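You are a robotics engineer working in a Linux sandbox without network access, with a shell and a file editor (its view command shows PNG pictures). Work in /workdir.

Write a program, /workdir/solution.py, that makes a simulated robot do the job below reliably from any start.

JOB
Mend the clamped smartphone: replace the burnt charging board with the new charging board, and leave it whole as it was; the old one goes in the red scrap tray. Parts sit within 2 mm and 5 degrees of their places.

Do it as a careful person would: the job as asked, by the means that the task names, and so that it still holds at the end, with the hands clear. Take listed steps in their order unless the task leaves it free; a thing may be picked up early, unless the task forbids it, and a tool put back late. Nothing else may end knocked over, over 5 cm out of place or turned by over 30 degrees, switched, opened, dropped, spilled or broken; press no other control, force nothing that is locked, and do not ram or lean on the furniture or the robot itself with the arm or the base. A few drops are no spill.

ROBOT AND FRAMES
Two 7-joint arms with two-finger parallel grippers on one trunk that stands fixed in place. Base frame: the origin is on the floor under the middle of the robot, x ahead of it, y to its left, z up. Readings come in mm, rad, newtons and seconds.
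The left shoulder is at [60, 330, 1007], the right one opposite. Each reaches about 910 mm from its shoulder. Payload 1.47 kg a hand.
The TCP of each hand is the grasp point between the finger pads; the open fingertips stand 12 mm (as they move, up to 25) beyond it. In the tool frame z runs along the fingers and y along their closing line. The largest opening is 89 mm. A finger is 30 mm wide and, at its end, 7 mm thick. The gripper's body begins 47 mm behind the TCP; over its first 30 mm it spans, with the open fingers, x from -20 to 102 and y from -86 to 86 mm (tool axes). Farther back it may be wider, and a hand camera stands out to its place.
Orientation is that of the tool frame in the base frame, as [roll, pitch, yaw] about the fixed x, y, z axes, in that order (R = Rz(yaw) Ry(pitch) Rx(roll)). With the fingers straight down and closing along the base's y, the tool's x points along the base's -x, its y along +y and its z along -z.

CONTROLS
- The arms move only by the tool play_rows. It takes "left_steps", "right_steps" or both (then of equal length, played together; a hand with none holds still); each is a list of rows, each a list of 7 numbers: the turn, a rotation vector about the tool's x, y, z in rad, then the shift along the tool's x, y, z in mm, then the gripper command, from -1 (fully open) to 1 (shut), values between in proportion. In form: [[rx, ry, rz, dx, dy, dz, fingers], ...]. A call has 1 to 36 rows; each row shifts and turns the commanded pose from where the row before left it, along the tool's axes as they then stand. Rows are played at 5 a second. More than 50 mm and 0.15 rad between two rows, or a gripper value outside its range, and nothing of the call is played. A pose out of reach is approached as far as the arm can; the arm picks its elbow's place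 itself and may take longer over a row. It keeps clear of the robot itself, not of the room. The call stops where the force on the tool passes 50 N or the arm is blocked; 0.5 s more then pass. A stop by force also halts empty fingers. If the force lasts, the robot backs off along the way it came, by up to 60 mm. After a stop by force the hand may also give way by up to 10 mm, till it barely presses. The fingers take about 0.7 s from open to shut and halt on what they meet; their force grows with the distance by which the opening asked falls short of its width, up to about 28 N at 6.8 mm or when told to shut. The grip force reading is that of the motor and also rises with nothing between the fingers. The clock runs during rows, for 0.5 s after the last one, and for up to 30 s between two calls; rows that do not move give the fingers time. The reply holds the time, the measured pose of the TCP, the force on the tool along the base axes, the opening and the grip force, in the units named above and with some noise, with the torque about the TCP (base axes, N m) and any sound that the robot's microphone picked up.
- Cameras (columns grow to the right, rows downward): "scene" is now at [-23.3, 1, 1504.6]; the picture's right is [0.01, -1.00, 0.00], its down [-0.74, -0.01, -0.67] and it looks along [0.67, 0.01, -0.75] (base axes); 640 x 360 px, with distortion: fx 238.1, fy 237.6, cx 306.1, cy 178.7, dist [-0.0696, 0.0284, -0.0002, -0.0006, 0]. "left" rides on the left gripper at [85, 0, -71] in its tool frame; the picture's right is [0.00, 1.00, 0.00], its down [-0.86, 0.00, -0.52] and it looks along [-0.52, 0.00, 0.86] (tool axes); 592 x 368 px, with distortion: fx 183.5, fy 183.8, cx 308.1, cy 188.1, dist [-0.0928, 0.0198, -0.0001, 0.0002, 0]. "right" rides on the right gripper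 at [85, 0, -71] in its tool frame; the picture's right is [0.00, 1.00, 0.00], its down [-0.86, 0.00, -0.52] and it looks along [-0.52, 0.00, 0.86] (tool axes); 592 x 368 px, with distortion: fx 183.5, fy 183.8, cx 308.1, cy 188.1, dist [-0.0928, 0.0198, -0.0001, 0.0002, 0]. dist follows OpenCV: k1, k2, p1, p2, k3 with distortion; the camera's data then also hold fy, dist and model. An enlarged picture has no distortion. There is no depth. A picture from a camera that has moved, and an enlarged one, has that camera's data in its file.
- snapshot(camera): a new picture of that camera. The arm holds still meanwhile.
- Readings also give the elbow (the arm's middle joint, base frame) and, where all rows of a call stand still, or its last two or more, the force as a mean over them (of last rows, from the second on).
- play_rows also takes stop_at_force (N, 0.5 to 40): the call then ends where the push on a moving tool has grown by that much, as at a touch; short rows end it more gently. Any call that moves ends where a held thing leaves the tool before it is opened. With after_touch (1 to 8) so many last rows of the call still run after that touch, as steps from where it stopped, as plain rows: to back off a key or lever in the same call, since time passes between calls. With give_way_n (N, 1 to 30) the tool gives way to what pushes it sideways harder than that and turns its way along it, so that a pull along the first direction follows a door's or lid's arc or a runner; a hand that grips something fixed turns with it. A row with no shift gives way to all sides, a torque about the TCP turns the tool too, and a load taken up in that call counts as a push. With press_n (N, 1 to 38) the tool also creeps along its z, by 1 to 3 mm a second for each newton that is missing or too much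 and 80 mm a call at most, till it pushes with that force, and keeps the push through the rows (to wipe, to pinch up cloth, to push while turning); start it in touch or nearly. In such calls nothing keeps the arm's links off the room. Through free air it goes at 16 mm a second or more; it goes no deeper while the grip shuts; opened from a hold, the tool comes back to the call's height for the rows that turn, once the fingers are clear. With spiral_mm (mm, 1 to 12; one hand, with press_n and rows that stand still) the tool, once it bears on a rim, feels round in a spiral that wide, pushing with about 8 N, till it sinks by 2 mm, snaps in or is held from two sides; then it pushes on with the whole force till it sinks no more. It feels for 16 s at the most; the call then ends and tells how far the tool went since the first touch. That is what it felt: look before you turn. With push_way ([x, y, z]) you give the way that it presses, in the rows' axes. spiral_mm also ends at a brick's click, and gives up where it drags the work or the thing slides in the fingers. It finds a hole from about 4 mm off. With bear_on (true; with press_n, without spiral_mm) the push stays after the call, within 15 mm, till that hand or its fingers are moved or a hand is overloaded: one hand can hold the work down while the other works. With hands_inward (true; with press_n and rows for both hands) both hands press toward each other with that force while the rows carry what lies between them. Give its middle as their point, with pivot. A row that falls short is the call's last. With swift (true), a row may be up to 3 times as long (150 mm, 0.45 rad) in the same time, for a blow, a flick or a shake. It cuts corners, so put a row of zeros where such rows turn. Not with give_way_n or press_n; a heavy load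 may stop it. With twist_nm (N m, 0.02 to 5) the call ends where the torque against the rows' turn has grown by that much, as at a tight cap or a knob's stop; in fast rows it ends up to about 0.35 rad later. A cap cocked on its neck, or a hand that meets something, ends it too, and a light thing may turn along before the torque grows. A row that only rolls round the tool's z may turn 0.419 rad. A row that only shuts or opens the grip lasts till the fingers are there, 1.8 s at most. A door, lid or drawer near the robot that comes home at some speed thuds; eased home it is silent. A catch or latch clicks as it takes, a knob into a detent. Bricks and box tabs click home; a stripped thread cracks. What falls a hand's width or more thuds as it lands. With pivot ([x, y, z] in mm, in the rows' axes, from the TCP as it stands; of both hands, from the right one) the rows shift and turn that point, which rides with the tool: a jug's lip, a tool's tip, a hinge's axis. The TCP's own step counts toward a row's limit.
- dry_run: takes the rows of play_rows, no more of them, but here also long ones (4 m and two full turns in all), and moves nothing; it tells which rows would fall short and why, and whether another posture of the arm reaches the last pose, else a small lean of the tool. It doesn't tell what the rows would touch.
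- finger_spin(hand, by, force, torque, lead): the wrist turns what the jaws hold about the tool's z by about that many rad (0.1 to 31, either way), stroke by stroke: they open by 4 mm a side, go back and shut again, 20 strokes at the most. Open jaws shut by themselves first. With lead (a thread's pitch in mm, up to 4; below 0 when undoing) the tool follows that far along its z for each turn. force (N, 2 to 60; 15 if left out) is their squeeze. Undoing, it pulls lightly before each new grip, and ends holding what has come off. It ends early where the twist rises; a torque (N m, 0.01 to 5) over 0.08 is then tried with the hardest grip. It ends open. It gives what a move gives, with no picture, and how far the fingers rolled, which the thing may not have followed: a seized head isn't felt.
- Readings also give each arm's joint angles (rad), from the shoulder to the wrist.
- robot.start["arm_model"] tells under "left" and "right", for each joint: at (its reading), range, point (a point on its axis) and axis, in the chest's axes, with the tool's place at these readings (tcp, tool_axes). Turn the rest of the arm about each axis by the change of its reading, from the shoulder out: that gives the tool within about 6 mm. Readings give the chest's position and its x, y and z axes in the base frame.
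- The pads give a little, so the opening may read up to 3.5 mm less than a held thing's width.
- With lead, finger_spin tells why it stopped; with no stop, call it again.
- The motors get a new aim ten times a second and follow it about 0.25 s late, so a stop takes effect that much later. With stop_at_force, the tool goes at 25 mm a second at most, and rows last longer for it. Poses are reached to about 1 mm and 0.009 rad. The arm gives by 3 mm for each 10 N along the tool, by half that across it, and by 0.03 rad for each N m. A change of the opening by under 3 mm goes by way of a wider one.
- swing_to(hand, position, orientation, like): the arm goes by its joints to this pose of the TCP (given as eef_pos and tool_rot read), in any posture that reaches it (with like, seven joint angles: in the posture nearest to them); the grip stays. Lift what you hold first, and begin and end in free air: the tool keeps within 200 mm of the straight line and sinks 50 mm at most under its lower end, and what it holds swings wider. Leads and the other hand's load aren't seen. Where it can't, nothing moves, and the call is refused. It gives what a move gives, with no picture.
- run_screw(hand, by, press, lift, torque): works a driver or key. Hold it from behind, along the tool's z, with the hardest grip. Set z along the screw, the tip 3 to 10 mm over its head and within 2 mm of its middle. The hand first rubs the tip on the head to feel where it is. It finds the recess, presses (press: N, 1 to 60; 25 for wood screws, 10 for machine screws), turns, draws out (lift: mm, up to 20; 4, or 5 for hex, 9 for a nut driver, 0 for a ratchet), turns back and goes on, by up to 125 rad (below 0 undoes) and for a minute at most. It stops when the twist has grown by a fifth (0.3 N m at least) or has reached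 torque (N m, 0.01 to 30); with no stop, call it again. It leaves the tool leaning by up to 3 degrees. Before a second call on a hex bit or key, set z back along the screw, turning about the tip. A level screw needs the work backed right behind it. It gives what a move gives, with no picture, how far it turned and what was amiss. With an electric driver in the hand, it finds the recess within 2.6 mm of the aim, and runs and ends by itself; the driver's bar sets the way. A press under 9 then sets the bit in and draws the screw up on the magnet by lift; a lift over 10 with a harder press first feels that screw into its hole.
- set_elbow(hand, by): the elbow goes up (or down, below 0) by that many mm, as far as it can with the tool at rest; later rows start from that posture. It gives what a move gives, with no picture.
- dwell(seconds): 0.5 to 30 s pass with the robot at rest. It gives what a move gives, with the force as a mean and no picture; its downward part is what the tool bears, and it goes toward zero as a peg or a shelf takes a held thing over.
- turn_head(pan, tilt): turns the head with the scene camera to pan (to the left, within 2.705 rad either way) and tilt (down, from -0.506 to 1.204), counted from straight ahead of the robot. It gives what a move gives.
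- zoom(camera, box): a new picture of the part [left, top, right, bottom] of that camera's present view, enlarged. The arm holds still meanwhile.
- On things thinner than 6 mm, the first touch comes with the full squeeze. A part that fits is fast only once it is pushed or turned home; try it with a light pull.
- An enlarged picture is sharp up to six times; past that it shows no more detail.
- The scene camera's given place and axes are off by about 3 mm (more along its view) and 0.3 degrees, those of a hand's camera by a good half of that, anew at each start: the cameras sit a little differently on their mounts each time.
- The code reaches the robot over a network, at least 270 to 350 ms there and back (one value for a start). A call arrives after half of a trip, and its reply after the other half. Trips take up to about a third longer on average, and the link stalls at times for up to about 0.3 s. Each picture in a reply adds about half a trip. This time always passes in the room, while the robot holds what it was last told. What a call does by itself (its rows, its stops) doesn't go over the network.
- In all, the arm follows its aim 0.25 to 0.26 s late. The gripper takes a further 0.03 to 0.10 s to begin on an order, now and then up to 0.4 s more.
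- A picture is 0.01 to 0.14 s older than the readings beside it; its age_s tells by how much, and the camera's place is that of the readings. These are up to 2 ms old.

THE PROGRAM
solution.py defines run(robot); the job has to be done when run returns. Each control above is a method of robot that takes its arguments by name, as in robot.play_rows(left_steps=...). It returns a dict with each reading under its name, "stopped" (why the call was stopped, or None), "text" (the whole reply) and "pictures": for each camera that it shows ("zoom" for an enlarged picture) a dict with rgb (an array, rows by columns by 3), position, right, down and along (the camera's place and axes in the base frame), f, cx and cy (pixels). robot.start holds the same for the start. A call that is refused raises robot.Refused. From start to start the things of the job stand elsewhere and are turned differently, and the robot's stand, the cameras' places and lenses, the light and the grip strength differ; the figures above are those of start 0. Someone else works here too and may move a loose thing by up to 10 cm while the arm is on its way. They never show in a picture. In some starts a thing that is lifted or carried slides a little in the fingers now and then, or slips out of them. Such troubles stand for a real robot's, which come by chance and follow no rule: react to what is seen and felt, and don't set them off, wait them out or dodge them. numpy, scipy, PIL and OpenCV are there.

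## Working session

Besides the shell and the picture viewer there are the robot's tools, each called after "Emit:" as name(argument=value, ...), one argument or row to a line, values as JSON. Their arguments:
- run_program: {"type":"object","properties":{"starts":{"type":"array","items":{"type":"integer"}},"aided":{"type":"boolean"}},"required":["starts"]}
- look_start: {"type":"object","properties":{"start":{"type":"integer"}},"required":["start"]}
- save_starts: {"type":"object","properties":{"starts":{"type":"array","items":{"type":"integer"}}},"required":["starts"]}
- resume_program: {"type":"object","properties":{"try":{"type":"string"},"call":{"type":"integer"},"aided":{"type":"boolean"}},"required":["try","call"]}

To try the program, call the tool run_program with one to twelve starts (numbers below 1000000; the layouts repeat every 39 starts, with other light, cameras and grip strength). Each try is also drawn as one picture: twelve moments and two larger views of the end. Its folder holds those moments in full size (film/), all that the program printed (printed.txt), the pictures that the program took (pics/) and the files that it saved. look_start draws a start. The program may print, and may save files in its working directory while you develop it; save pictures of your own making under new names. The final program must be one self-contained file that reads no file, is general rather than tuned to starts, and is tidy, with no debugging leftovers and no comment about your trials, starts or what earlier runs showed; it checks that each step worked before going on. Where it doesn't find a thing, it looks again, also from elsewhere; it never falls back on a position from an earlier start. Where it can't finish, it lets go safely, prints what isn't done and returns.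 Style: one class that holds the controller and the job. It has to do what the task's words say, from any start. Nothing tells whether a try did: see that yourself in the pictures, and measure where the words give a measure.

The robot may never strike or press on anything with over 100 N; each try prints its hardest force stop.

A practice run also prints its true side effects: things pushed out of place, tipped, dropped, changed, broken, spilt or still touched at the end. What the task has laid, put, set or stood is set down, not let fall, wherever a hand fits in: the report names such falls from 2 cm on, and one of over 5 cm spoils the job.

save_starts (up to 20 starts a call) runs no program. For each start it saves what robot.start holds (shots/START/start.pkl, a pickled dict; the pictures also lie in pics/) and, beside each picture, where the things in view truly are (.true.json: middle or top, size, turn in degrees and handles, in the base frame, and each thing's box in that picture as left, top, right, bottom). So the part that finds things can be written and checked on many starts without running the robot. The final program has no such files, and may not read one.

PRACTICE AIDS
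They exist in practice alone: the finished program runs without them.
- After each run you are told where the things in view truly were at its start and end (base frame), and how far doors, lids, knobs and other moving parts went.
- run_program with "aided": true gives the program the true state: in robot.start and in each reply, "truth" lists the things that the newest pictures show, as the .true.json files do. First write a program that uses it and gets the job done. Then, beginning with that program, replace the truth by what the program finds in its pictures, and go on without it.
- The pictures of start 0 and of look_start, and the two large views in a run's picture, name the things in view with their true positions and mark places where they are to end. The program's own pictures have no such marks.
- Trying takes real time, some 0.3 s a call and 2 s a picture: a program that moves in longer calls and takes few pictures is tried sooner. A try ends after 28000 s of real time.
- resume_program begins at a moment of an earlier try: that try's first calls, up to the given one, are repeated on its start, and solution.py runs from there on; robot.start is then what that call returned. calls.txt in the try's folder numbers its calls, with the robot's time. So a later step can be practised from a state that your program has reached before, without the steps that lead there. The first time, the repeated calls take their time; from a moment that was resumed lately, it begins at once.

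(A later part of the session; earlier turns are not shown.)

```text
truly, at the start (base frame, mm): new charging board middle [725.0, -187.0, 743.0], turned -160.0 degrees; steel flex clip middle [632.0, -51.0, 764.0], turned -90.0 degrees; black ringer module middle [629.0, -79.0, 764.0], turned -90.0 degrees; burnt charging board middle [620.0, -60.0, 763.0], turned -90.0 degrees; scrap top [670.0, 210.0, 744.0], turned -90.0 degrees; board rest middle [650.0, -250.0, 744.0], turned -90.0 degrees; red scrap tray middle [670.0, 210.0, 750.0], turned -90.0 degrees; battery drawer middle [689.0, 492.0, 1017.0], slid to -0.0 (shut 0.0, open 115.0); sim tray drawer middle [689.0, 492.0, 955.0], slid to 0.0 (shut 0.0, open 115.0); lens drawer middle [689.0, 492.0, 893.0], slid to 0.0 (shut 0.0, open 115.0)
truly, at the end (base frame, mm): new charging board middle [725.0, -187.0, 743.0], turned -160.0 degrees; steel flex clip middle [632.0, -51.0, 764.0], turned -90.0 degrees; black ringer module middle [629.0, -79.0, 764.0], turned -90.0 degrees; burnt charging board middle [620.0, -60.0, 763.0], turned -90.0 degrees; scrap top [670.0, 210.0, 744.0], turned -90.0 degrees; board rest middle [650.0, -250.0, 744.0], turned -90.0 degrees; phone leaflet middle [866.0, -60.0, 882.0], turned -90.0 degrees; battery drawer middle [689.0, 492.0, 1017.0], slid to -0.0 (shut 0.0, open 115.0); sim tray drawer middle [689.0, 492.0, 955.0], slid to 0.0 (shut 0.0, open 115.0); white wide plug middle [713.0, -540.0, 744.0], turned -90.0 degrees; lens drawer middle [689.0, 492.0, 893.0], slid to 0.0 (shut 0.0, open 115.0); sub board drawer middle [689.0, 592.0, 1017.0], slid to 0.0 (shut 0.0, open 115.0); motor drawer middle [689.0, 592.0, 955.0], slid to -0.0 (shut 0.0, open 115.0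); shield drawer middle [689.0, 592.0, 893.0], slid to -0.0 (shut 0.0, open 115.0); red scrap tray middle [670.0, 210.0, 750.0], turned -90.0 degrees; white lead middle [610.0, -596.0, 742.0]
truly, parts that move: battery drawer slides from 0 (shut) to 115 (open) mm: -0 at the start, -0 to -0 on the way, -0 at the end; sim tray drawer slides from 0 (shut) to 115 (open) mm: 0 at the start, 0 to 0 on the way, 0 at the end; lens drawer slides from 0 (shut) to 115 (open) mm: 0 at the start, 0 to 0 on the way, 0 at the end; sub board drawer slides from 0 (shut) to 115 (open) mm: 0 at the start, 0 to 0 on the way, 0 at the end; motor drawer slides from 0 (shut) to 115 (open) mm: -0 at the start, -0 to -0 on the way, -0 at the end; shield drawer slides from 0 (shut) to 115 (open) mm: -0 at the start, -0 to -0 on the way, -0 at the end
, -79.0, 764.0], -90.0, 0, [761.0, 766.0]), ('burnt cha', [620.0, -60.0, 763.0], -90.0, 0, [760.0, 766.0])]
29.2 to [570. -66. 815.] -> [569.8, -66.7, 814.2] [3.138, -0.004, 0.161] F [-0.7, -0.7, -0.4] T [-0.01, -0.03, 0.04] gap 70.2 0.0 []
[2.861, -0.771, -2.211, 1.745, -0.728, 1.007, 0.768] [291.5, -351.8, 1193.1]
[('new charg', [725.0, -187.0, 743.0], -160.0, 0, [740.0, 746.0]), ('steel fle', [632.0, -51.0, 764.0], -90.0, 0, [761.0, 766.0]), ('black rin', [629.0, -79.0, 764.0], -90.0, 0, [761.0, 766.0]), ('burnt cha', [620.0, -60.0, 763.0], -90.0, 0, [760.0, 766.0])]
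33.1 to [590. -66. 865.] -> [590.8, -66.9, 865.2] [3.14, 0.0, 1.571] F [-0.3, 0.1, -0.9] T [-0.01, -0.01, -0.04] gap 70.2 0.1 []
37.0 to [610. -66. 865.] -> [609.9, -66.3, 865.8] [3.139, -0.002, 3.137] F [0.1, 0.2, 0.6] T [0.04, -0.02, 0.01] gap 70.2 0.1 []
[('new charg', [725.0, -187.0, 743.0], -160.0, 0, [740.0, 746.0]), ('steel fle', [632.0, -51.0, 764.0], -90.0, 0, [761.0, 766.0]), ('black rin', [629.0, -79.0, 764.0], -90.0, 0, [761.0, 766.0]), ('burnt cha', [620.0, -60.0, 763.0], -90.0, 0, [760.0, 766.0])]
39.6 to [ 710. -187.  853.] -> [711.5, -188.8, 853.4] [3.14, 0.0, 3.14] F [0.3, 0.0, -0.2] T [-0.03, 0.0, 0.06] gap 70.2 0.0 []
[2.747, -1.196, -1.88, 1.136, -1.098, 1.468, -2.484] [337.2, -391.0, 1100.9]
[('new charg', [725.0, -187.0, 743.0], -160.0, 0, [740.0, 746.0]), ('steel fle', [632.0, -51.0, 764.0], -90.0, 0, [761.0, 766.0]), ('black rin', [629.0, -79.0, 764.0], -90.0, 0, [761.0, 766.0]), ('burnt cha', [620.0, -60.0, 763.0], -90.0, 0, [760.0, 766.0])]
44.1 to [ 710. -257.  823.] -> [710.5, -257.4, 823.8] [-3.14, 0.001, 1.569] F [-0.4, -0.2, 0.0] T [-0.01, 0.05, -0.01] gap 70.2 0.0 []
[2.632, -1.115, -2.042, 1.253, -0.974, 1.321, -1.014] [322.2, -424.1, 1114.1]
[('new charg', [725.0, -187.0, 743.0], -160.0, 0, [740.0, 746.0]), ('steel fle', [632.0, -51.0, 764.0], -90.0, 0, [761.0, 766.0]), ('black rin', [629.0, -79.0, 764.0], -90.0, 0, [761.0, 766.0]), ('burnt cha', [620.0, -60.0, 763.0], -90.0, 0, [760.0, 766.0])]
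46.4 to [ 710. -187.  823.] -> [710.8, -188.3, 822.7] [-3.14, 0.001, 1.569] F [0.0, 0.2, 0.3] T [-0.01, 0.03, -0.04] gap 70.2 0.0 []
[2.779, -1.148, -2.046, 1.171, -0.984, 1.347, -0.934] [333.9, -383.7, 1104.7]
[('new charg', [725.0, -187.0, 743.0], -160.0, 0, [740.0, 746.0]), ('steel fle', [632.0, -51.0, 764.0], -90.0, 0, [761.0, 766.0]), ('black rin', [629.0, -79.0, 764.0], -90.0, 0, [761.0, 766.0]), ('burnt cha', [620.0, -60.0, 763.0], -90.0, 0, [760.0, 766.0])]

start 24: the program ran to its end; ended at 48 s after 30 calls; force stops 0; side effects: none; picture: runs/010_start24/film.png
truly, at the start (base frame, mm): new charging board middle [710.0, -254.0, 751.0], turned 176.0 degrees; steel flex clip middle [632.0, -51.0, 764.0], turned -90.0 degrees; black ringer module middle [629.0, -79.0, 764.0], turned -90.0 degrees; burnt charging board middle [620.0, -60.0, 763.0], turned -90.0 degrees; scrap top [670.0, 210.0, 744.0], turned -90.0 degrees; red scrap tray middle [670.0, 210.0, 750.0], turned -90.0 degrees; board rest middle [726.0, -299.0, 744.0], turned -92.0 degrees; sim tray drawer middle [689.0, 492.0, 955.0], slid to 0.0 (shut 0.0, open 115.0)
truly, at the end (base frame, mm): new charging board middle [710.0, -254.0, 751.0], turned 176.0 degrees; steel flex clip middle [632.0, -51.0, 764.0], turned -90.0 degrees; black ringer module middle [629.0, -79.0, 764.0], turned -90.0 degrees; burnt charging board middle [620.0, -60.0, 763.0], turned -90.0 degrees; scrap top [670.0, 210.0, 744.0], turned -90.0 degrees; board rest middle [726.0, -299.0, 744.0], turned -92.0 degrees; phone leaflet middle [866.0, -44.0, 882.0], turned -89.0 degrees; white wide plug middle [713.0, -540.0, 744.0], turned -90.0 degrees; battery drawer middle [689.0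, 492.0, 1017.0], slid to -0.0 (shut 0.0, open 115.0); sim tray drawer middle [689.0, 492.0, 955.0], slid to 0.0 (shut 0.0, open 115.0); lens drawer middle [689.0, 492.0, 893.0], slid to 0.0 (shut 0.0, open 115.0); white lead middle [610.0, -596.0, 742.0]; shield drawer middle [689.0, 592.0, 893.0], slid to -0.0 (shut 0.0, open 115.0); white small plug middle [701.0, -655.0, 744.0], turned -90.0 degrees
truly, parts that move: sim tray drawer slides from 0 (shut) to 115 (open) mm: 0 at the start, 0 to 0 on the way, 0 at the end; lens drawer slides from 0 (shut) to 115 (open) mm: 0 at the start, 0 to 0 on the way, 0 at the end; shield drawer slides from 0 (shut) to 115 (open) mm: -0 at the start, -0 to -0 on the way, -0 at the end; battery drawer slides from 0 (shut) to 115 (open) mm: -0 at the start, -0 to -0 on the way, -0 at the end
, [629.0, -79.0, 764.0], -90.0, 0, [761.0, 766.0]), ('burnt cha', [620.0, -60.0, 763.0], -90.0, 0, [760.0, 766.0])]
30.0 to [570. -66. 815.] -> [570.0, -66.0, 814.4] [3.138, 0.0, 0.159] F [0.5, -0.1, -0.2] T [-0.02, 0.02, 0.02] gap 70.1 0.0 []
[2.88, -0.761, -2.236, 1.74, -0.703, 1.0, 0.756] [289.7, -349.9, 1199.7]
[('new charg', [710.0, -254.0, 751.0], 176.0, 0, [748.0, 754.0]), ('steel fle', [632.0, -51.0, 764.0], -90.0, 0, [761.0, 766.0]), ('black rin', [629.0, -79.0, 764.0], -90.0, 0, [761.0, 766.0]), ('burnt cha', [620.0, -60.0, 763.0], -90.0, 0, [760.0, 766.0])]
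34.0 to [590. -66. 865.] -> [589.8, -65.6, 864.5] [-3.142, -0.002, 1.569] F [-0.6, -0.5, 0.4] T [0.01, 0.02, 0.0] gap 70.1 0.0 []
37.9 to [610. -66. 865.] -> [610.3, -65.7, 865.6] [3.142, 0.002, 3.14] F [0.0, 0.0, 0.7] T [0.0, 0.02, -0.01] gap 70.1 0.1 []
[('new charg', [710.0, -254.0, 751.0], 176.0, 0, [748.0, 754.0]), ('steel fle', [632.0, -51.0, 764.0], -90.0, 0, [761.0, 766.0]), ('black rin', [629.0, -79.0, 764.0], -90.0, 0, [761.0, 766.0]), ('burnt cha', [620.0, -60.0, 763.0], -90.0, 0, [760.0, 766.0])]
40.9 to [ 695. -254.  861.] -> [694.5, -253.8, 860.5] [3.142, 0.002, 3.138] F [-0.7, -0.1, -1.0] T [0.0, -0.01, 0.01] gap 70.1 0.1 []
[2.536, -1.14, -1.841, 1.321, -1.084, 1.436, -2.517] [311.1, -442.5, 1117.4]
[('new charg', [710.0, -254.0, 751.0], 176.0, 0, [748.0, 754.0]), ('steel fle', [632.0, -51.0, 764.0], -90.0, 0, [761.0, 766.0]), ('black rin', [629.0, -79.0, 764.0], -90.0, 0, [761.0, 766.0]), ('burnt cha', [620.0, -60.0, 763.0], -90.0, 0, [760.0, 766.0])]
45.5 to [ 695. -324.  831.] -> [693.7, -324.4, 830.7] [3.139, 0.005, 1.569] F [-0.3, -0.3, -0.4] T [-0.01, -0.02, 0.02] gap 70.1 0.0 []
[2.452, -1.049, -2.028, 1.393, -0.953, 1.279, -1.082] [295.7, -460.1, 1133.9]
[('new charg', [710.0, -254.0, 751.0], 176.0, 0, [748.0, 754.0]), ('steel fle', [632.0, -51.0, 764.0], -90.0, 0, [761.0, 766.0]), ('black rin', [629.0, -79.0, 764.0], -90.0, 0, [761.0, 766.0]), ('burnt cha', [620.0, -60.0, 763.0], -90.0, 0, [760.0, 766.0])]
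47.7 to [ 695. -254.  831.] -> [695.5, -253.5, 831.9] [3.141, 0.004, 1.569] F [0.6, -0.8, 0.5] T [-0.02, -0.02, 0.02] gap 70.1 0.0 []
[2.594, -1.049, -2.053, 1.353, -0.932, 1.283, -0.991] [310.3, -430.9, 1131.1]
[('new charg', [710.0, -254.0, 751.0], 176.0, 0, [748.0, 754.0]), ('steel fle', [632.0, -51.0, 764.0], -90.0, 0, [761.0, 766.0]), ('black rin', [629.0, -79.0, 764.0], -90.0, 0, [761.0, 766.0]), ('burnt cha', [620.0, -60.0, 763.0], -90.0, 0, [760.0, 766.0])]

start 29: the program ran to its end; ended at 49 s after 30 calls; force stops 0; side effects: none; picture: runs/010_start29/film.png
truly, at the start (base frame, mm): new charging board middle [657.0, -95.0, 749.0], turned 129.0 degrees; steel flex clip middle [682.0, -1.0, 764.0], turned -90.0 degrees; black ringer module middle [679.0, -29.0, 764.0], turned -90.0 degrees; burnt charging board middle [670.0, -10.0, 763.0], turned -90.0 degrees; scrap top [720.0, 260.0, 744.0], turned -90.0 degrees; board rest middle [700.0, -200.0, 744.0], turned -90.0 degrees; red scrap tray middle [720.0, 260.0, 750.0], turned -90.0 degrees
truly, at the end (base frame, mm): new charging board middle [657.0, -95.0, 749.0], turned 129.0 degrees; steel flex clip middle [682.0, -1.0, 764.0], turned -90.0 degrees; black ringer module middle [679.0, -29.0, 764.0], turned -90.0 degrees; burnt charging board middle [670.0, -10.0, 763.0], turned -90.0 degrees; scrap top [720.0, 260.0, 744.0], turned -90.0 degrees; board rest middle [700.0, -200.0, 744.0], turned -90.0 degrees; phone leaflet middle [910.0, -23.0, 882.0], turned -89.0 degrees; red scrap tray middle [720.0, 260.0, 750.0], turned -90.0 degrees; battery drawer middle [739.0, 542.0, 1017.0], slid to -0.0 (shut 0.0, open 115.0); sim tray drawer middle [739.0, 542.0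, 955.0], slid to 0.0 (shut 0.0, open 115.0); white wide plug middle [763.0, -490.0, 744.0], turned -90.0 degrees; lens drawer middle [739.0, 542.0, 893.0], slid to 0.0 (shut 0.0, open 115.0); sub board drawer middle [739.0, 642.0, 1017.0], slid to 0.0 (shut 0.0, open 115.0)
truly, parts that move: battery drawer slides from 0 (shut) to 115 (open) mm: -0 at the start, -0 to -0 on the way, -0 at the end; sim tray drawer slides from 0 (shut) to 115 (open) mm: 0 at the start, 0 to 0 on the way, 0 at the end; lens drawer slides from 0 (shut) to 115 (open) mm: 0 at the start, 0 to 0 on the way, 0 at the end; sub board drawer slides from 0 (shut) to 115 (open) mm: 0 at the start, 0 to 0 on the way, 0 at the end
766.0]), ('black rin', [679.0, -29.0, 764.0], -90.0, 0, [761.0, 766.0]), ('burnt cha', [670.0, -10.0, 763.0], -90.0, 0, [760.0, 766.0])]
31.3 to [620. -16. 815.] -> [619.7, -16.2, 814.6] [-3.138, 0.0, 0.157] F [-0.3, -0.2, 0.3] T [-0.01, -0.01, 0.04] gap 70.2 0.1 []
[1.196, 1.122, -1.143, 1.347, 1.021, 1.299, -0.134] [206.3, -92.8, 1116.8]
[('new charg', [657.0, -95.0, 749.0], 129.0, 11, [740.0, 759.0]), ('steel fle', [682.0, -1.0, 764.0], -90.0, 0, [761.0, 766.0]), ('black rin', [679.0, -29.0, 764.0], -90.0, 0, [761.0, 766.0]), ('burnt cha', [670.0, -10.0, 763.0], -90.0, 0, [760.0, 766.0])]
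35.3 to [640. -16. 865.] -> [639.5, -16.1, 865.6] [3.142, -0.002, 1.567] F [-0.2, -0.2, -0.5] T [-0.04, -0.01, -0.03] gap 70.2 0.0 []
39.3 to [660. -16. 865.] -> [659.3, -16.4, 864.7] [3.142, 0.0, 3.142] F [-0.4, 0.5, 0.0] T [-0.01, -0.01, -0.02] gap 70.2 0.0 []
[('new charg', [657.0, -95.0, 749.0], 129.0, 11, [740.0, 759.0]), ('steel fle', [682.0, -1.0, 764.0], -90.0, 0, [761.0, 766.0]), ('black rin', [679.0, -29.0, 764.0], -90.0, 0, [761.0, 766.0]), ('burnt cha', [670.0, -10.0, 763.0], -90.0, 0, [760.0, 766.0])]
41.8 to [642. -95. 859.] -> [640.2, -96.8, 860.3] [3.142, 0.0, 3.14] F [-0.2, 0.0, 0.1] T [0.0, -0.02, 0.0] gap 70.2 0.1 []
[0.906, 0.766, -0.735, 1.449, 0.538, 1.136, -3.06] [234.9, -169.6, 1189.1]
[('new charg', [657.0, -95.0, 749.0], 129.0, 11, [740.0, 759.0]), ('steel fle', [682.0, -1.0, 764.0], -90.0, 0, [761.0, 766.0]), ('black rin', [679.0, -29.0, 764.0], -90.0, 0, [761.0, 766.0]), ('burnt cha', [670.0, -10.0, 763.0], -90.0, 0, [760.0, 766.0])]
46.5 to [ 642. -165.  829.] -> [641.8, -166.3, 829.3] [3.14, -0.002, 1.573] F [-0.7, 0.3, 0.2] T [0.0, -0.01, 0.04] gap 70.2 0.1 []
[0.995, 0.874, -0.983, 1.574, 0.785, 1.127, -1.747] [224.8, -151.3, 1174.3]
[('new charg', [657.0, -95.0, 749.0], 129.0, 11, [740.0, 759.0]), ('steel fle', [682.0, -1.0, 764.0], -90.0, 0, [761.0, 766.0]), ('black rin', [679.0, -29.0, 764.0], -90.0, 0, [761.0, 766.0]), ('burnt cha', [670.0, -10.0, 763.0], -90.0, 0, [760.0, 766.0])]
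48.7 to [642. -95. 829.] -> [642.4, -94.7, 829.5] [3.14, -0.002, 1.573] F [-0.1, 0.1, 1.1] T [0.02, -0.05, 0.0] gap 70.2 0.1 []
[1.03, 0.932, -0.955, 1.442, 0.789, 1.176, -1.611] [226.6, -133.6, 1156.4]
[('new charg', [657.0, -95.0, 749.0], 129.0, 11, [740.0, 759.0]), ('steel fle', [682.0, -1.0, 764.0], -90.0, 0, [761.0, 766.0]), ('black rin', [679.0, -29.0, 764.0], -90.0, 0, [761.0, 766.0]), ('burnt cha', [670.0, -10.0, 763.0], -90.0, 0, [760.0, 766.0])]

start 37: the program ran to its end; ended at 47 s after 30 calls; force stops 0; side effects: none; picture: runs/010_start37/film.png
truly, at the start (base frame, mm): new charging board middle [622.0, -35.0, 748.0], turned -40.0 degrees; steel flex clip middle [682.0, -101.0, 764.0], turned -90.0 degrees; black ringer module middle [679.0, -129.0, 764.0], turned -90.0 degrees; burnt charging board middle [670.0, -110.0, 763.0], turned -90.0 degrees; scrap top [720.0, 160.0, 744.0], turned -90.0 degrees; board rest middle [700.0, -300.0, 744.0], turned -90.0 degrees; phone leaflet middle [917.0, -99.0, 882.0], turned -90.0 degrees
truly, at the end (base frame, mm): new charging board middle [622.0, -35.0, 748.0], turned -40.0 degrees; steel flex clip middle [682.0, -101.0, 764.0], turned -90.0 degrees; black ringer module middle [679.0, -129.0, 764.0], turned -90.0 degrees; burnt charging board middle [670.0, -110.0, 763.0], turned -90.0 degrees; scrap top [720.0, 160.0, 744.0], turned -90.0 degrees; red scrap tray middle [720.0, 160.0, 750.0], turned -90.0 degrees; board rest middle [700.0, -300.0, 744.0], turned -90.0 degrees; phone leaflet middle [917.0, -99.0, 882.0], turned -90.0 degrees; battery drawer middle [739.0, 442.0, 1017.0], slid to -0.0 (shut 0.0, open 115.0); sim tray drawer middle [739.0, 442.0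, 955.0], slid to 0.0 (shut 0.0, open 115.0); sub board drawer middle [739.0, 542.0, 1017.0], slid to 0.0 (shut 0.0, open 115.0); lens drawer middle [739.0, 442.0, 893.0], slid to 0.0 (shut 0.0, open 115.0); motor drawer middle [739.0, 542.0, 955.0], slid to -0.0 (shut 0.0, open 115.0); shield drawer middle [739.0, 542.0, 893.0], slid to -0.0 (shut 0.0, open 115.0)
truly, parts that move: battery drawer slides from 0 (shut) to 115 (open) mm: -0 at the start, -0 to -0 on the way, -0 at the end; sim tray drawer slides from 0 (shut) to 115 (open) mm: 0 at the start, 0 to 0 on the way, 0 at the end; sub board drawer slides from 0 (shut) to 115 (open) mm: 0 at the start, 0 to 0 on the way, 0 at the end; lens drawer slides from 0 (shut) to 115 (open) mm: 0 at the start, 0 to 0 on the way, 0 at the end; motor drawer slides from 0 (shut) to 115 (open) mm: -0 at the start, -0 to -0 on the way, -0 at the end; shield drawer slides from 0 (shut) to 115 (open) mm: -0 at the start, -0 to -0 on the way, -0 at the end
29.0, 764.0], -90.0, 0, [761.0, 766.0]), ('burnt cha', [670.0, -110.0, 763.0], -90.0, 0, [760.0, 766.0])]
29.7 to [ 620. -116.  815.] -> [620.4, -114.7, 814.0] [-3.14, -0.002, 0.155] F [0.2, 0.1, 0.3] T [-0.02, 0.0, 0.02] gap 70.3 0.1 []
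[-1.99, -0.967, 2.058, 1.593, 0.918, 1.161, -0.304] [207.5, -115.8, 1154.1]
[('new charg', [622.0, -35.0, 748.0], -40.0, 8, [740.0, 756.0]), ('steel fle', [682.0, -101.0, 764.0], -90.0, 0, [761.0, 766.0]), ('black rin', [679.0, -129.0, 764.0], -90.0, 0, [761.0, 766.0]), ('burnt cha', [670.0, -110.0, 763.0], -90.0, 0, [760.0, 766.0])]
33.7 to [ 640. -116.  865.] -> [640.2, -115.1, 865.6] [3.141, -0.002, 1.571] F [0.1, -0.8, -0.6] T [0.01, -0.01, 0.0] gap 70.3 0.0 []
37.5 to [ 660. -116.  865.] -> [659.9, -115.8, 864.8] [3.141, -0.003, -3.14] F [-0.4, -0.2, -0.1] T [0.02, 0.0, -0.01] gap 70.3 0.1 []
[('new charg', [622.0, -35.0, 748.0], -40.0, 8, [740.0, 756.0]), ('steel fle', [682.0, -101.0, 764.0], -90.0, 0, [761.0, 766.0]), ('black rin', [679.0, -129.0, 764.0], -90.0, 0, [761.0, 766.0]), ('burnt cha', [670.0, -110.0, 763.0], -90.0, 0, [760.0, 766.0])]
39.8 to [607. -35. 858.] -> [606.7, -35.0, 859.8] [3.141, -0.003, -3.14] F [0.1, -0.2, -0.5] T [0.0, 0.03, 0.0] gap 70.3 0.1 []
[-2.185, -0.712, 2.513, 1.478, 0.449, 1.1, -2.904] [213.7, -164.6, 1202.9]
[('new charg', [622.0, -35.0, 748.0], -40.0, 8, [740.0, 756.0]), ('steel fle', [682.0, -101.0, 764.0], -90.0, 0, [761.0, 766.0]), ('black rin', [679.0, -129.0, 764.0], -90.0, 0, [761.0, 766.0]), ('burnt cha', [670.0, -110.0, 763.0], -90.0, 0, [760.0, 766.0])]
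44.4 to [ 607. -105.  828.] -> [607.8, -103.8, 829.4] [-3.14, 0.002, 1.571] F [-0.7, 0.4, -0.5] T [-0.02, 0.04, 0.02] gap 70.3 0.0 []
[-2.053, -0.787, 2.241, 1.641, 0.688, 1.063, -1.59] [205.4, -147.3, 1191.3]
[('new charg', [622.0, -35.0, 748.0], -40.0, 8, [740.0, 756.0]), ('steel fle', [682.0, -101.0, 764.0], -90.0, 0, [761.0, 766.0]), ('black rin', [679.0, -129.0, 764.0], -90.0, 0, [761.0, 766.0]), ('burnt cha', [670.0, -110.0, 763.0], -90.0, 0, [760.0, 766.0])]
46.5 to [607. -35. 828.] -> [607.6, -34.2, 828.6] [-3.14, 0.002, 1.571] F [0.2, -0.1, 0.2] T [0.0, 0.01, -0.02] gap 70.3 0.1 []
[-2.03, -0.871, 2.271, 1.478, 0.703, 1.127, -1.464] [205.4, -127.5, 1167.2]
[('new charg', [622.0, -35.0, 748.0], -40.0, 8, [740.0, 756.0]), ('steel fle', [682.0, -101.0, 764.0], -90.0, 0, [761.0, 766.0]), ('black rin', [679.0, -129.0, 764.0], -90.0, 0, [761.0, 766.0]), ('burnt cha', [670.0, -110.0, 763.0], -90.0, 0, [760.0, 766.0])]

start 18: the program ran to its end; ended at 56 s after 34 calls; force stops 0; side effects: none; picture: runs/010_start18/film.png
truly, at the start (base frame, mm): new charging board middle [635.0, 122.0, 743.0], turned 78.0 degrees; steel flex clip middle [682.0, -1.0, 764.0], turned -90.0 degrees; black ringer module middle [679.0, -29.0, 764.0], turned -90.0 degrees; burnt charging board middle [670.0, -10.0, 763.0], turned -90.0 degrees; scrap top [720.0, 260.0, 744.0], turned -90.0 degrees; board rest middle [700.0, -200.0, 744.0], turned -90.0 degrees
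truly, at the end (base frame, mm): new charging board middle [635.0, 122.0, 743.0], turned 78.0 degrees; steel flex clip middle [682.0, -1.0, 764.0], turned -90.0 degrees; black ringer module middle [679.0, -29.0, 764.0], turned -90.0 degrees; burnt charging board middle [670.0, -10.0, 763.0], turned -90.0 degrees; scrap top [720.0, 260.0, 744.0], turned -90.0 degrees; red scrap tray middle [720.0, 260.0, 750.0], turned -90.0 degrees; phone leaflet middle [916.0, -10.0, 882.0], turned -90.0 degrees; board rest middle [700.0, -200.0, 744.0], turned -90.0 degrees; lens drawer middle [739.0, 542.0, 893.0], slid to 0.0 (shut 0.0, open 115.0); white lead middle [660.0, -546.0, 742.0]
truly, parts that move: battery drawer slides from 0 (shut) to 115 (open) mm: -0 at the start, -0 to -0 on the way, -0 at the end; sim tray drawer slides from 0 (shut) to 115 (open) mm: 0 at the start, 0 to 0 on the way, 0 at the end; lens drawer slides from 0 (shut) to 115 (open) mm: 0 at the start, 0 to 0 on the way, 0 at the end; sub board drawer slides from 0 (shut) to 115 (open) mm: 0 at the start, 0 to 0 on the way, 0 at the end
764.0], -90.0, 0, [761.0, 766.0]), ('burnt cha', [670.0, -10.0, 763.0], -90.0, 0, [760.0, 766.0])]
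32.9 to [640. -16. 865.] -> [638.4, -15.6, 864.8] [3.14, -0.003, 1.569] F [0.1, -0.1, 0.2] T [0.0, -0.05, 0.02] gap 70.1 0.2 []
36.7 to [660. -16. 865.] -> [660.0, -16.3, 864.6] [-3.14, -0.001, -3.138] F [0.2, 0.1, 0.1] T [0.03, 0.0, -0.01] gap 70.1 0.1 []
[('new charg', [635.0, 122.0, 743.0], 78.0, 0, [740.0, 746.0]), ('steel fle', [682.0, -1.0, 764.0], -90.0, 0, [761.0, 766.0]), ('black rin', [679.0, -29.0, 764.0], -90.0, 0, [761.0, 766.0]), ('burnt cha', [670.0, -10.0, 763.0], -90.0, 0, [760.0, 766.0])]
39.2 to [540. -10. 980.] -> [537.6, -7.8, 978.0] [-3.141, 0.0, -3.142] F [0.1, -0.6, -0.9] T [0.03, 0.02, -0.03] gap 70.1 0.0 []
42.4 to [ 380. -380. 1050.] -> [378.6, -378.7, 1051.6] [3.14, 0.002, -3.142] F [-1.0, 0.4, 0.2] T [-0.03, -0.03, 0.01] gap 70.1 0.0 []
44.3 fingers 70 -> [382.7, 379.4, 1049.6] [3.141, 0.0, -3.141] F [-0.7, -0.1, 0.0] T [0.01, 0.0, 0.01] gap 70.2 0.1 []
46.9 to [540. 122. 980.] -> [538.3, 123.6, 979.2] [3.141, -0.002, -3.141] F [-0.5, 0.6, -0.1] T [-0.01, 0.02, 0.0] gap 70.2 0.1 []
48.9 to [620. 122. 853.] -> [620.5, 124.4, 853.1] [3.141, 0.0, -3.141] F [-0.5, 0.7, 0.1] T [0.01, 0.01, 0.0] gap 70.2 0.1 []
[0.66, 0.572, -0.379, 1.632, 0.243, 0.984, -2.941] [230.9, 219.3, 1225.6]
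[('new charg', [635.0, 122.0, 743.0], 78.0, 0, [740.0, 746.0]), ('steel fle', [682.0, -1.0, 764.0], -90.0, 0, [761.0, 766.0]), ('black rin', [679.0, -29.0, 764.0], -90.0, 0, [761.0, 766.0]), ('burnt cha', [670.0, -10.0, 763.0], -90.0, 0, [760.0, 766.0])]
53.7 to [620. 192. 823.] -> [619.1, 191.7, 822.1] [-3.14, -0.003, -1.575] F [0.2, 0.0, -0.5] T [0.0, 0.0, -0.01] gap 70.2 0.1 []
[0.799, 0.627, -0.66, 1.752, 0.471, 0.923, -1.634] [225.1, 204.3, 1219.4]
[('new charg', [635.0, 122.0, 743.0], 78.0, 0, [740.0, 746.0]), ('steel fle', [682.0, -1.0, 764.0], -90.0, 0, [761.0, 766.0]), ('black rin', [679.0, -29.0, 764.0], -90.0, 0, [761.0, 766.0]), ('burnt cha', [670.0, -10.0, 763.0], -90.0, 0, [760.0, 766.0])]
55.8 to [620. 122. 823.] -> [619.9, 121.8, 824.7] [-3.14, -0.003, -1.575] F [0.0, -0.5, -0.2] T [-0.03, 0.02, -0.01] gap 70.2 0.0 []
[0.871, 0.686, -0.642, 1.644, 0.48, 0.972, -1.511] [224.2, 180.8, 1206.2]
[('new charg', [635.0, 122.0, 743.0], 78.0, 0, [740.0, 746.0]), ('steel fle', [682.0, -1.0, 764.0], -90.0, 0, [761.0, 766.0]), ('black rin', [679.0, -29.0, 764.0], -90.0, 0, [761.0, 766.0]), ('burnt cha', [670.0, -10.0, 763.0], -90.0, 0, [760.0, 766.0])]
```

```bash
cd /workdir && ls && ls runs && cat dev/ctl.py && cat dev/ortho.py && cat dev/base.py && cat dev/up.py
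```

```text
dev
m.png
pics
runs
shots
solution.py
start0
002_start0
004_start0
005_start0
006_start0
007_start0
008_start0
009_start0
010_start0
010_start11
010_start15
010_start18
010_start19
010_start2
010_start21
010_start24
010_start29
010_start37
010_start4
010_start6
import numpy as np, cv2, pickle, json
from scipy.spatial.transform import Rotation as Rot
np.set_printoptions(suppress=True,precision=2,linewidth=200)
def down(yaw=0.0):
    return Rot.from_euler('z',yaw).as_matrix() @ np.diag([-1.0,1.0,-1.0])
def tip(gap): return 25.3-54.7+np.sqrt(54.7**2-(gap/2-9)**2)
def proj(pic,P):
    P=np.atleast_2d(P)-pic['position']
    x=P@pic['right']/(P@pic['along']); y=P@pic['down']/(P@pic['along'])
    if 'dist' in pic and pic['dist'] is not None:
        k1,k2,p1,p2,k3=pic['dist']; r2=x*x+y*y; k=1+k1*r2+k2*r2**2+k3*r2**3
        x,y=x*k+2*p1*x*y+p2*(r2+2*x*x), y*k+p1*(r2+2*y*y)+2*p2*x*y
    return np.c_[pic['cx']+pic['f']*x,pic['cy']+pic.get('fy',pic['f'])*y]
class C:
    def __init__(s, robot):
        s.r=robot; s.last=robot.start; s.g={'left':-1.0,'right':-1.0}
        s.aim={h:s.pose(h) for h in s.g}
        s.cal={}
        for h in s.g:
            if h in robot.start.get('pictures',{}):
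                st=robot.start['pictures'][h]; p,R=s.pose(h)
                s.cal[h]=(st,R.T@(st['position']-p),[R.T@st[k] for k in('right','down','along')])
    def pose(s,h):
        return np.array(s.last[h+'_eef_pos'],float), Rot.from_euler('xyz',s.last[h+'_tool_rot']).as_matrix()
    def path(s,h,way,step=40,rstep=0.12,rest=1,say=True,**kw):
        p0,R0=s.aim[h]; rows=[]
        for p,R in way:
            p=np.array(p,float); R=R0 if R is None else R
            rv=Rot.from_matrix(R0.T@R).as_rotvec()
            n=int(max(1,np.ceil(np.linalg.norm(p-p0)/step),np.ceil(np.linalg.norm(rv)/rstep)))
            Rc=R0
            for i in range(n):
                rows.append([float(x) for x in [*(rv/n),*(Rc.T@(p-p0)/n),s.g[h]]])
                Rc=Rc@Rot.from_rotvec(rv/n).as_matrix()
            p0,R0=p,R
        rows+=[[0,0,0,0,0,0,s.g[h]]]*rest
        for i in range(0,len(rows),36):
            s.last=s.r.play_rows(**{h+'_steps':rows[i:i+36]},**kw)
            if s.last['stopped']: break
        s.aim[h]=(p0,R0)
        if s.last['stopped'] or np.linalg.norm(s.pose(h)[0]-p0)>4: s.aim[h]=(s.pose(h)[0],R0)
        if say: s.say(h,f'to {p0}')
        return s.last
    def say(s,h,t):
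        L=s.last
        extra=[l for l in L['text'].split('\n') if not l.startswith(('left','right','clock','chest','head'))]
        print(L['clock'],t,'->',L[h+'_eef_pos'],L[h+'_tool_rot'],'F',L[h+'_ft_force'],'T',L[h+'_torque'],'gap',L[h+'_finger_gap'],L[h+'_grip_force'],extra)
    def move(s,h,p,R=None,**kw): return s.path(h,[(p,R)],**kw)
    def settle(s,h,p,R=None,tol=0.3):
        p=np.array(p,float); s.move(h,p,R,say=False); errs=[]
        for i in range(8):
            e=p-s.pose(h)[0]; errs.append(round(float(np.linalg.norm(e[:2])),2))
            if np.linalg.norm(e[:2])<tol: break
            q=s.aim[h][0]+0.6*e
            s.path(h,[(q+[0,0,2.5],None),(q,None)],say=False)
        R=s.aim[h][1]
        s.say(h,f'settle {p} {errs}')
        return s.aim[h][0]-s.pose(h)[0]
    def fingers(s,h,gap,n=4):
        s.g[h]=float(np.clip(1-gap/44.5,-1,1)); s.last=s.r.play_rows(**{h+'_steps':[[0,0,0,0,0,0,s.g[h]]]*n}); s.say(h,f'fingers {gap}')
    def rel(s,h,d,**kw): return s.move(h,s.aim[h][0]+np.array(d,float),**kw)
    def save(s,name,pic,h=None):
        cv2.imwrite(name+'.png',pic['rgb'][:,:,::-1])
        if h in s.g: pic=dict(pic,tcp=s.pose(h),gap=s.last[h+'_finger_gap'])
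        pickle.dump(pic,open(name+'.pkl','wb'))
    def look(s,cam,P,half,name):
        if cam not in s.cal:
            st=s.r.snapshot(camera=cam)['pictures'][cam]; p,R=s.pose(cam)
            s.cal[cam]=(st,R.T@(st['position']-p),[R.T@st[k] for k in('right','down','along')])
        st,o,ax=s.cal[cam]; p,R=s.pose(cam)
        pic=dict(st); pic['position']=p+R@o
        for k,a in zip(('right','down','along'),ax): pic[k]=R@a
        u=proj(pic,np.array(P,float))[0]
        z=s.r.zoom(camera=cam,box=[int(b) for b in [max(0,u[0]-half),max(0,u[1]-half*0.62),min(591,u[0]+half),min(367,u[1]+half*0.62)]])
        s.save(name,z['pictures']['zoom'],cam)
        if 'truth' in z: print([(t['name'][:9],t['centre'],t['yaw'],t['tilt'],t['foot_top_z']) for t in z['truth'] if t['name'][:3] in('new','ste','bla','bur')])
import sys,pickle,cv2,numpy as np
sys.path.insert(0,'/workdir/dev')
from base import proj
def ortho(pic,z,x0,x1,y0,y1,s=12,grid=5):
    # up = +x, left = +y
    xs=np.arange(x1,x0,-1/s); ys=np.arange(y1,y0,-1/s)
    X,Y=np.meshgrid(xs,ys,indexing='ij')
    u=proj(pic,np.c_[X.ravel(),Y.ravel(),np.full(X.size,z)]).astype(np.float32)
    im=cv2.remap(pic['rgb'],u[:,0].reshape(X.shape),u[:,1].reshape(X.shape),cv2.INTER_CUBIC)[:,:,::-1].copy()
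    im=(255*(im/255.)**0.65).astype(np.uint8)
    if grid:
        ov=im.copy()
        for x in np.arange(np.ceil(x0/grid)*grid,x1,grid):
            r=int(round((x1-x)*s)); cv2.line(ov,(0,r),(im.shape[1],r),(255,255,255),1); cv2.putText(im,str(int(x)),(0,r-2),0,0.4,(0,255,255),1);cv2.putText(ov,str(int(x)),(0,r-2),0,0.4,(0,255,255),1)
        for y in np.arange(np.ceil(y0/grid)*grid,y1,grid):
            c=int(round((y1-y)*s)); cv2.line(ov,(c,0),(c,im.shape[0]),(255,255,255),1); cv2.putText(im,str(int(y)),(c+1,10),0,0.4,(0,255,255),1);cv2.putText(ov,str(int(y)),(c+1,10),0,0.4,(0,255,255),1)
        im=cv2.addWeighted(im,0.75,ov,0.25,0)
    return im
def L(f): return pickle.load(open(f,'rb'))
def tile(ims,cols,out='/workdir/m.png'):
    h=max(i.shape[0] for i in ims); w=max(i.shape[1] for i in ims)
    rows=(len(ims)+cols-1)//cols
    W=np.zeros((h*rows,w*cols,3),np.uint8)
    for k,i in enumerate(ims): W[(k//cols)*h:(k//cols)*h+i.shape[0],(k%cols)*w:(k%cols)*w+i.shape[1]]=i
    cv2.imwrite(out,W)
def ray(pic,u,v):
    d=pic['along']+pic['right']*(u-pic['cx'])/pic['f']+pic['down']*(v-pic['cy'])/pic['f']
    return pic['position'],d/np.linalg.norm(d)
def tri(obs):
    A=np.zeros((3,3));b=np.zeros(3)
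    for pic,u,v in obs:
        o,d=ray(pic,u,v);M=np.eye(3)-np.outer(d,d);A+=M;b+=M@o
    return np.linalg.solve(A,b)
from scipy.spatial.transform import Rotation as Rot
def fix(pic,x):
    A=np.array([pic['right'],pic['down'],pic['along']])
    A2=Rot.from_rotvec(x[3:6]).as_matrix()@A
    return dict(pic,position=pic['position']+A.T@x[:3],right=A2[0],down=A2[1],along=A2[2])
def sweep(pics,box,zs,s=12):
    out=[]
    for z in zs:
        ims=[ortho(p,z,*box,s=s,grid=0).astype(np.float32) for p in pics]
        gs=[]
        for i in ims:
            g=cv2.GaussianBlur(i,(0,0),1.2); g=np.hypot(cv2.Sobel(g,-1,1,0),cv2.Sobel(g,-1,0,1)).sum(2); g=g-g.mean(); gs.append(g/np.linalg.norm(g))
        out.append(np.mean([(gs[0]*g).sum() for g in gs[1:]]))
    return zs[int(np.argmax(out))],max(out)
import numpy as np, cv2, pickle, json
from scipy.spatial.transform import Rotation as Rot

def down(yaw=0.0):
    """fingers down; yaw 0: closing along base y, camera toward robot"""
    return Rot.from_euler('z',yaw).as_matrix() @ np.diag([-1.0,1.0,-1.0])

class B:
    def __init__(s, robot):
        s.r=robot; s.last=robot.start; s.grip={'left':-1.0,'right':-1.0}; s.n=0
    def pose(s,h):
        return np.array(s.last[h+'_eef_pos'],float), Rot.from_euler('xyz',s.last[h+'_tool_rot']).as_matrix()
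    def rows(s,h,p,R,step=40,rstep=0.12,grip=None):
        p0,R0=s.pose(h)
        if grip is not None: s.grip[h]=grip
        rv=Rot.from_matrix(R0.T@R).as_rotvec()
        n=int(max(1,np.ceil(np.linalg.norm(p-p0)/step),np.ceil(np.linalg.norm(rv)/rstep)))
        out=[];Rc=R0
        for i in range(n):
            out.append([*(rv/n),*(Rc.T@(p-p0)/n),s.grip[h]])
            Rc=Rc@Rot.from_rotvec(rv/n).as_matrix()
        return [[float(x) for x in r] for r in out]
    def move(s,h,p,R=None,step=40,rstep=0.12,grip=None,**kw):
        if R is None: R=s.pose(h)[1]
        rows=s.rows(h,np.array(p,float),R,step,rstep,grip)
        for i in range(0,len(rows),36):
            s.last=s.r.play_rows(**{h+'_steps':rows[i:i+36]},**kw)
            if s.last['stopped']: break
        print('move',h,np.round(p,1),'->',s.last[h+'_eef_pos'],s.last[h+'_tool_rot'],s.last[h+'_ft_force'],s.last[h+'_finger_gap'],s.last['stopped'])
        return s.last
    def save(s,name,pic):
        cv2.imwrite(name+'.png',pic['rgb'][:,:,::-1])
        pickle.dump(pic,open(name+'.pkl','wb'))
    def zoom(s,cam,box,name):
        z=s.r.zoom(camera=cam,box=[int(round(b)) for b in box])
        s.save(name,z['pictures']['zoom']); return z
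    def snap(s,cam,name):
        z=s.r.snapshot(camera=cam)
        s.save(name,z['pictures'][cam]); return z
def proj(pic,P):
    P=np.atleast_2d(P)-pic['position']
    x=P@pic['right']/(P@pic['along']); y=P@pic['down']/(P@pic['along'])
    if 'dist' in pic and pic['dist'] is not None:
        k1,k2,p1,p2,k3=pic['dist']; r2=x*x+y*y; k=1+k1*r2+k2*r2**2+k3*r2**3
        x,y=x*k+2*p1*x*y+p2*(r2+2*x*x), y*k+p1*(r2+2*y*y)+2*p2*x*y
    return np.c_[pic['cx']+pic['f']*x,pic['cy']+pic.get('fy',pic['f'])*y]
def zoom_at(b,cam,P,half,name):
    p,R=b.pose(cam)
    st=b.r.start['pictures'][cam]
    if not hasattr(b,'cal'):
        b.cal={}
    if cam not in b.cal:
        p0=np.array(b.r.start[cam+'_eef_pos']);R0=Rot.from_euler('xyz',b.r.start[cam+'_tool_rot']).as_matrix()
        b.cal[cam]=(R0.T@(st['position']-p0),[R0.T@st[k] for k in('right','down','along')])
    o,ax=b.cal[cam]
    pic=dict(st); pic['position']=p+R@o
    for k,a in zip(('right','down','along'),ax): pic[k]=R@a
    u=proj(pic,np.array(P,float))[0]
    return b.zoom(cam,[max(0,u[0]-half),max(0,u[1]-half*0.62),min(591,u[0]+half),min(367,u[1]+half*0.62)],name)
import sys,cv2,numpy as np
# usage: up.py scale cols files...
sc=float(sys.argv[1]); cols=int(sys.argv[2])
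ims=[cv2.resize(cv2.imread(f),None,fx=sc,fy=sc,interpolation=cv2.INTER_CUBIC if sc>=1 else cv2.INTER_AREA) for f in sys.argv[3:]]
h=max(i.shape[0] for i in ims); w=max(i.shape[1] for i in ims)
rows=(len(ims)+cols-1)//cols
W=np.zeros((h*rows,w*cols,3),np.uint8)
for k,(i,f) in enumerate(zip(ims,sys.argv[3:])):
    cv2.putText(i,'/'.join(f.split('/')[-2:])[:-4],(3,12),0,0.45,(0,255,255),1)
    W[(k//cols)*h:(k//cols)*h+i.shape[0],(k%cols)*w:(k%cols)*w+i.shape[1]]=i
cv2.imwrite('/workdir/m.png',W)
```

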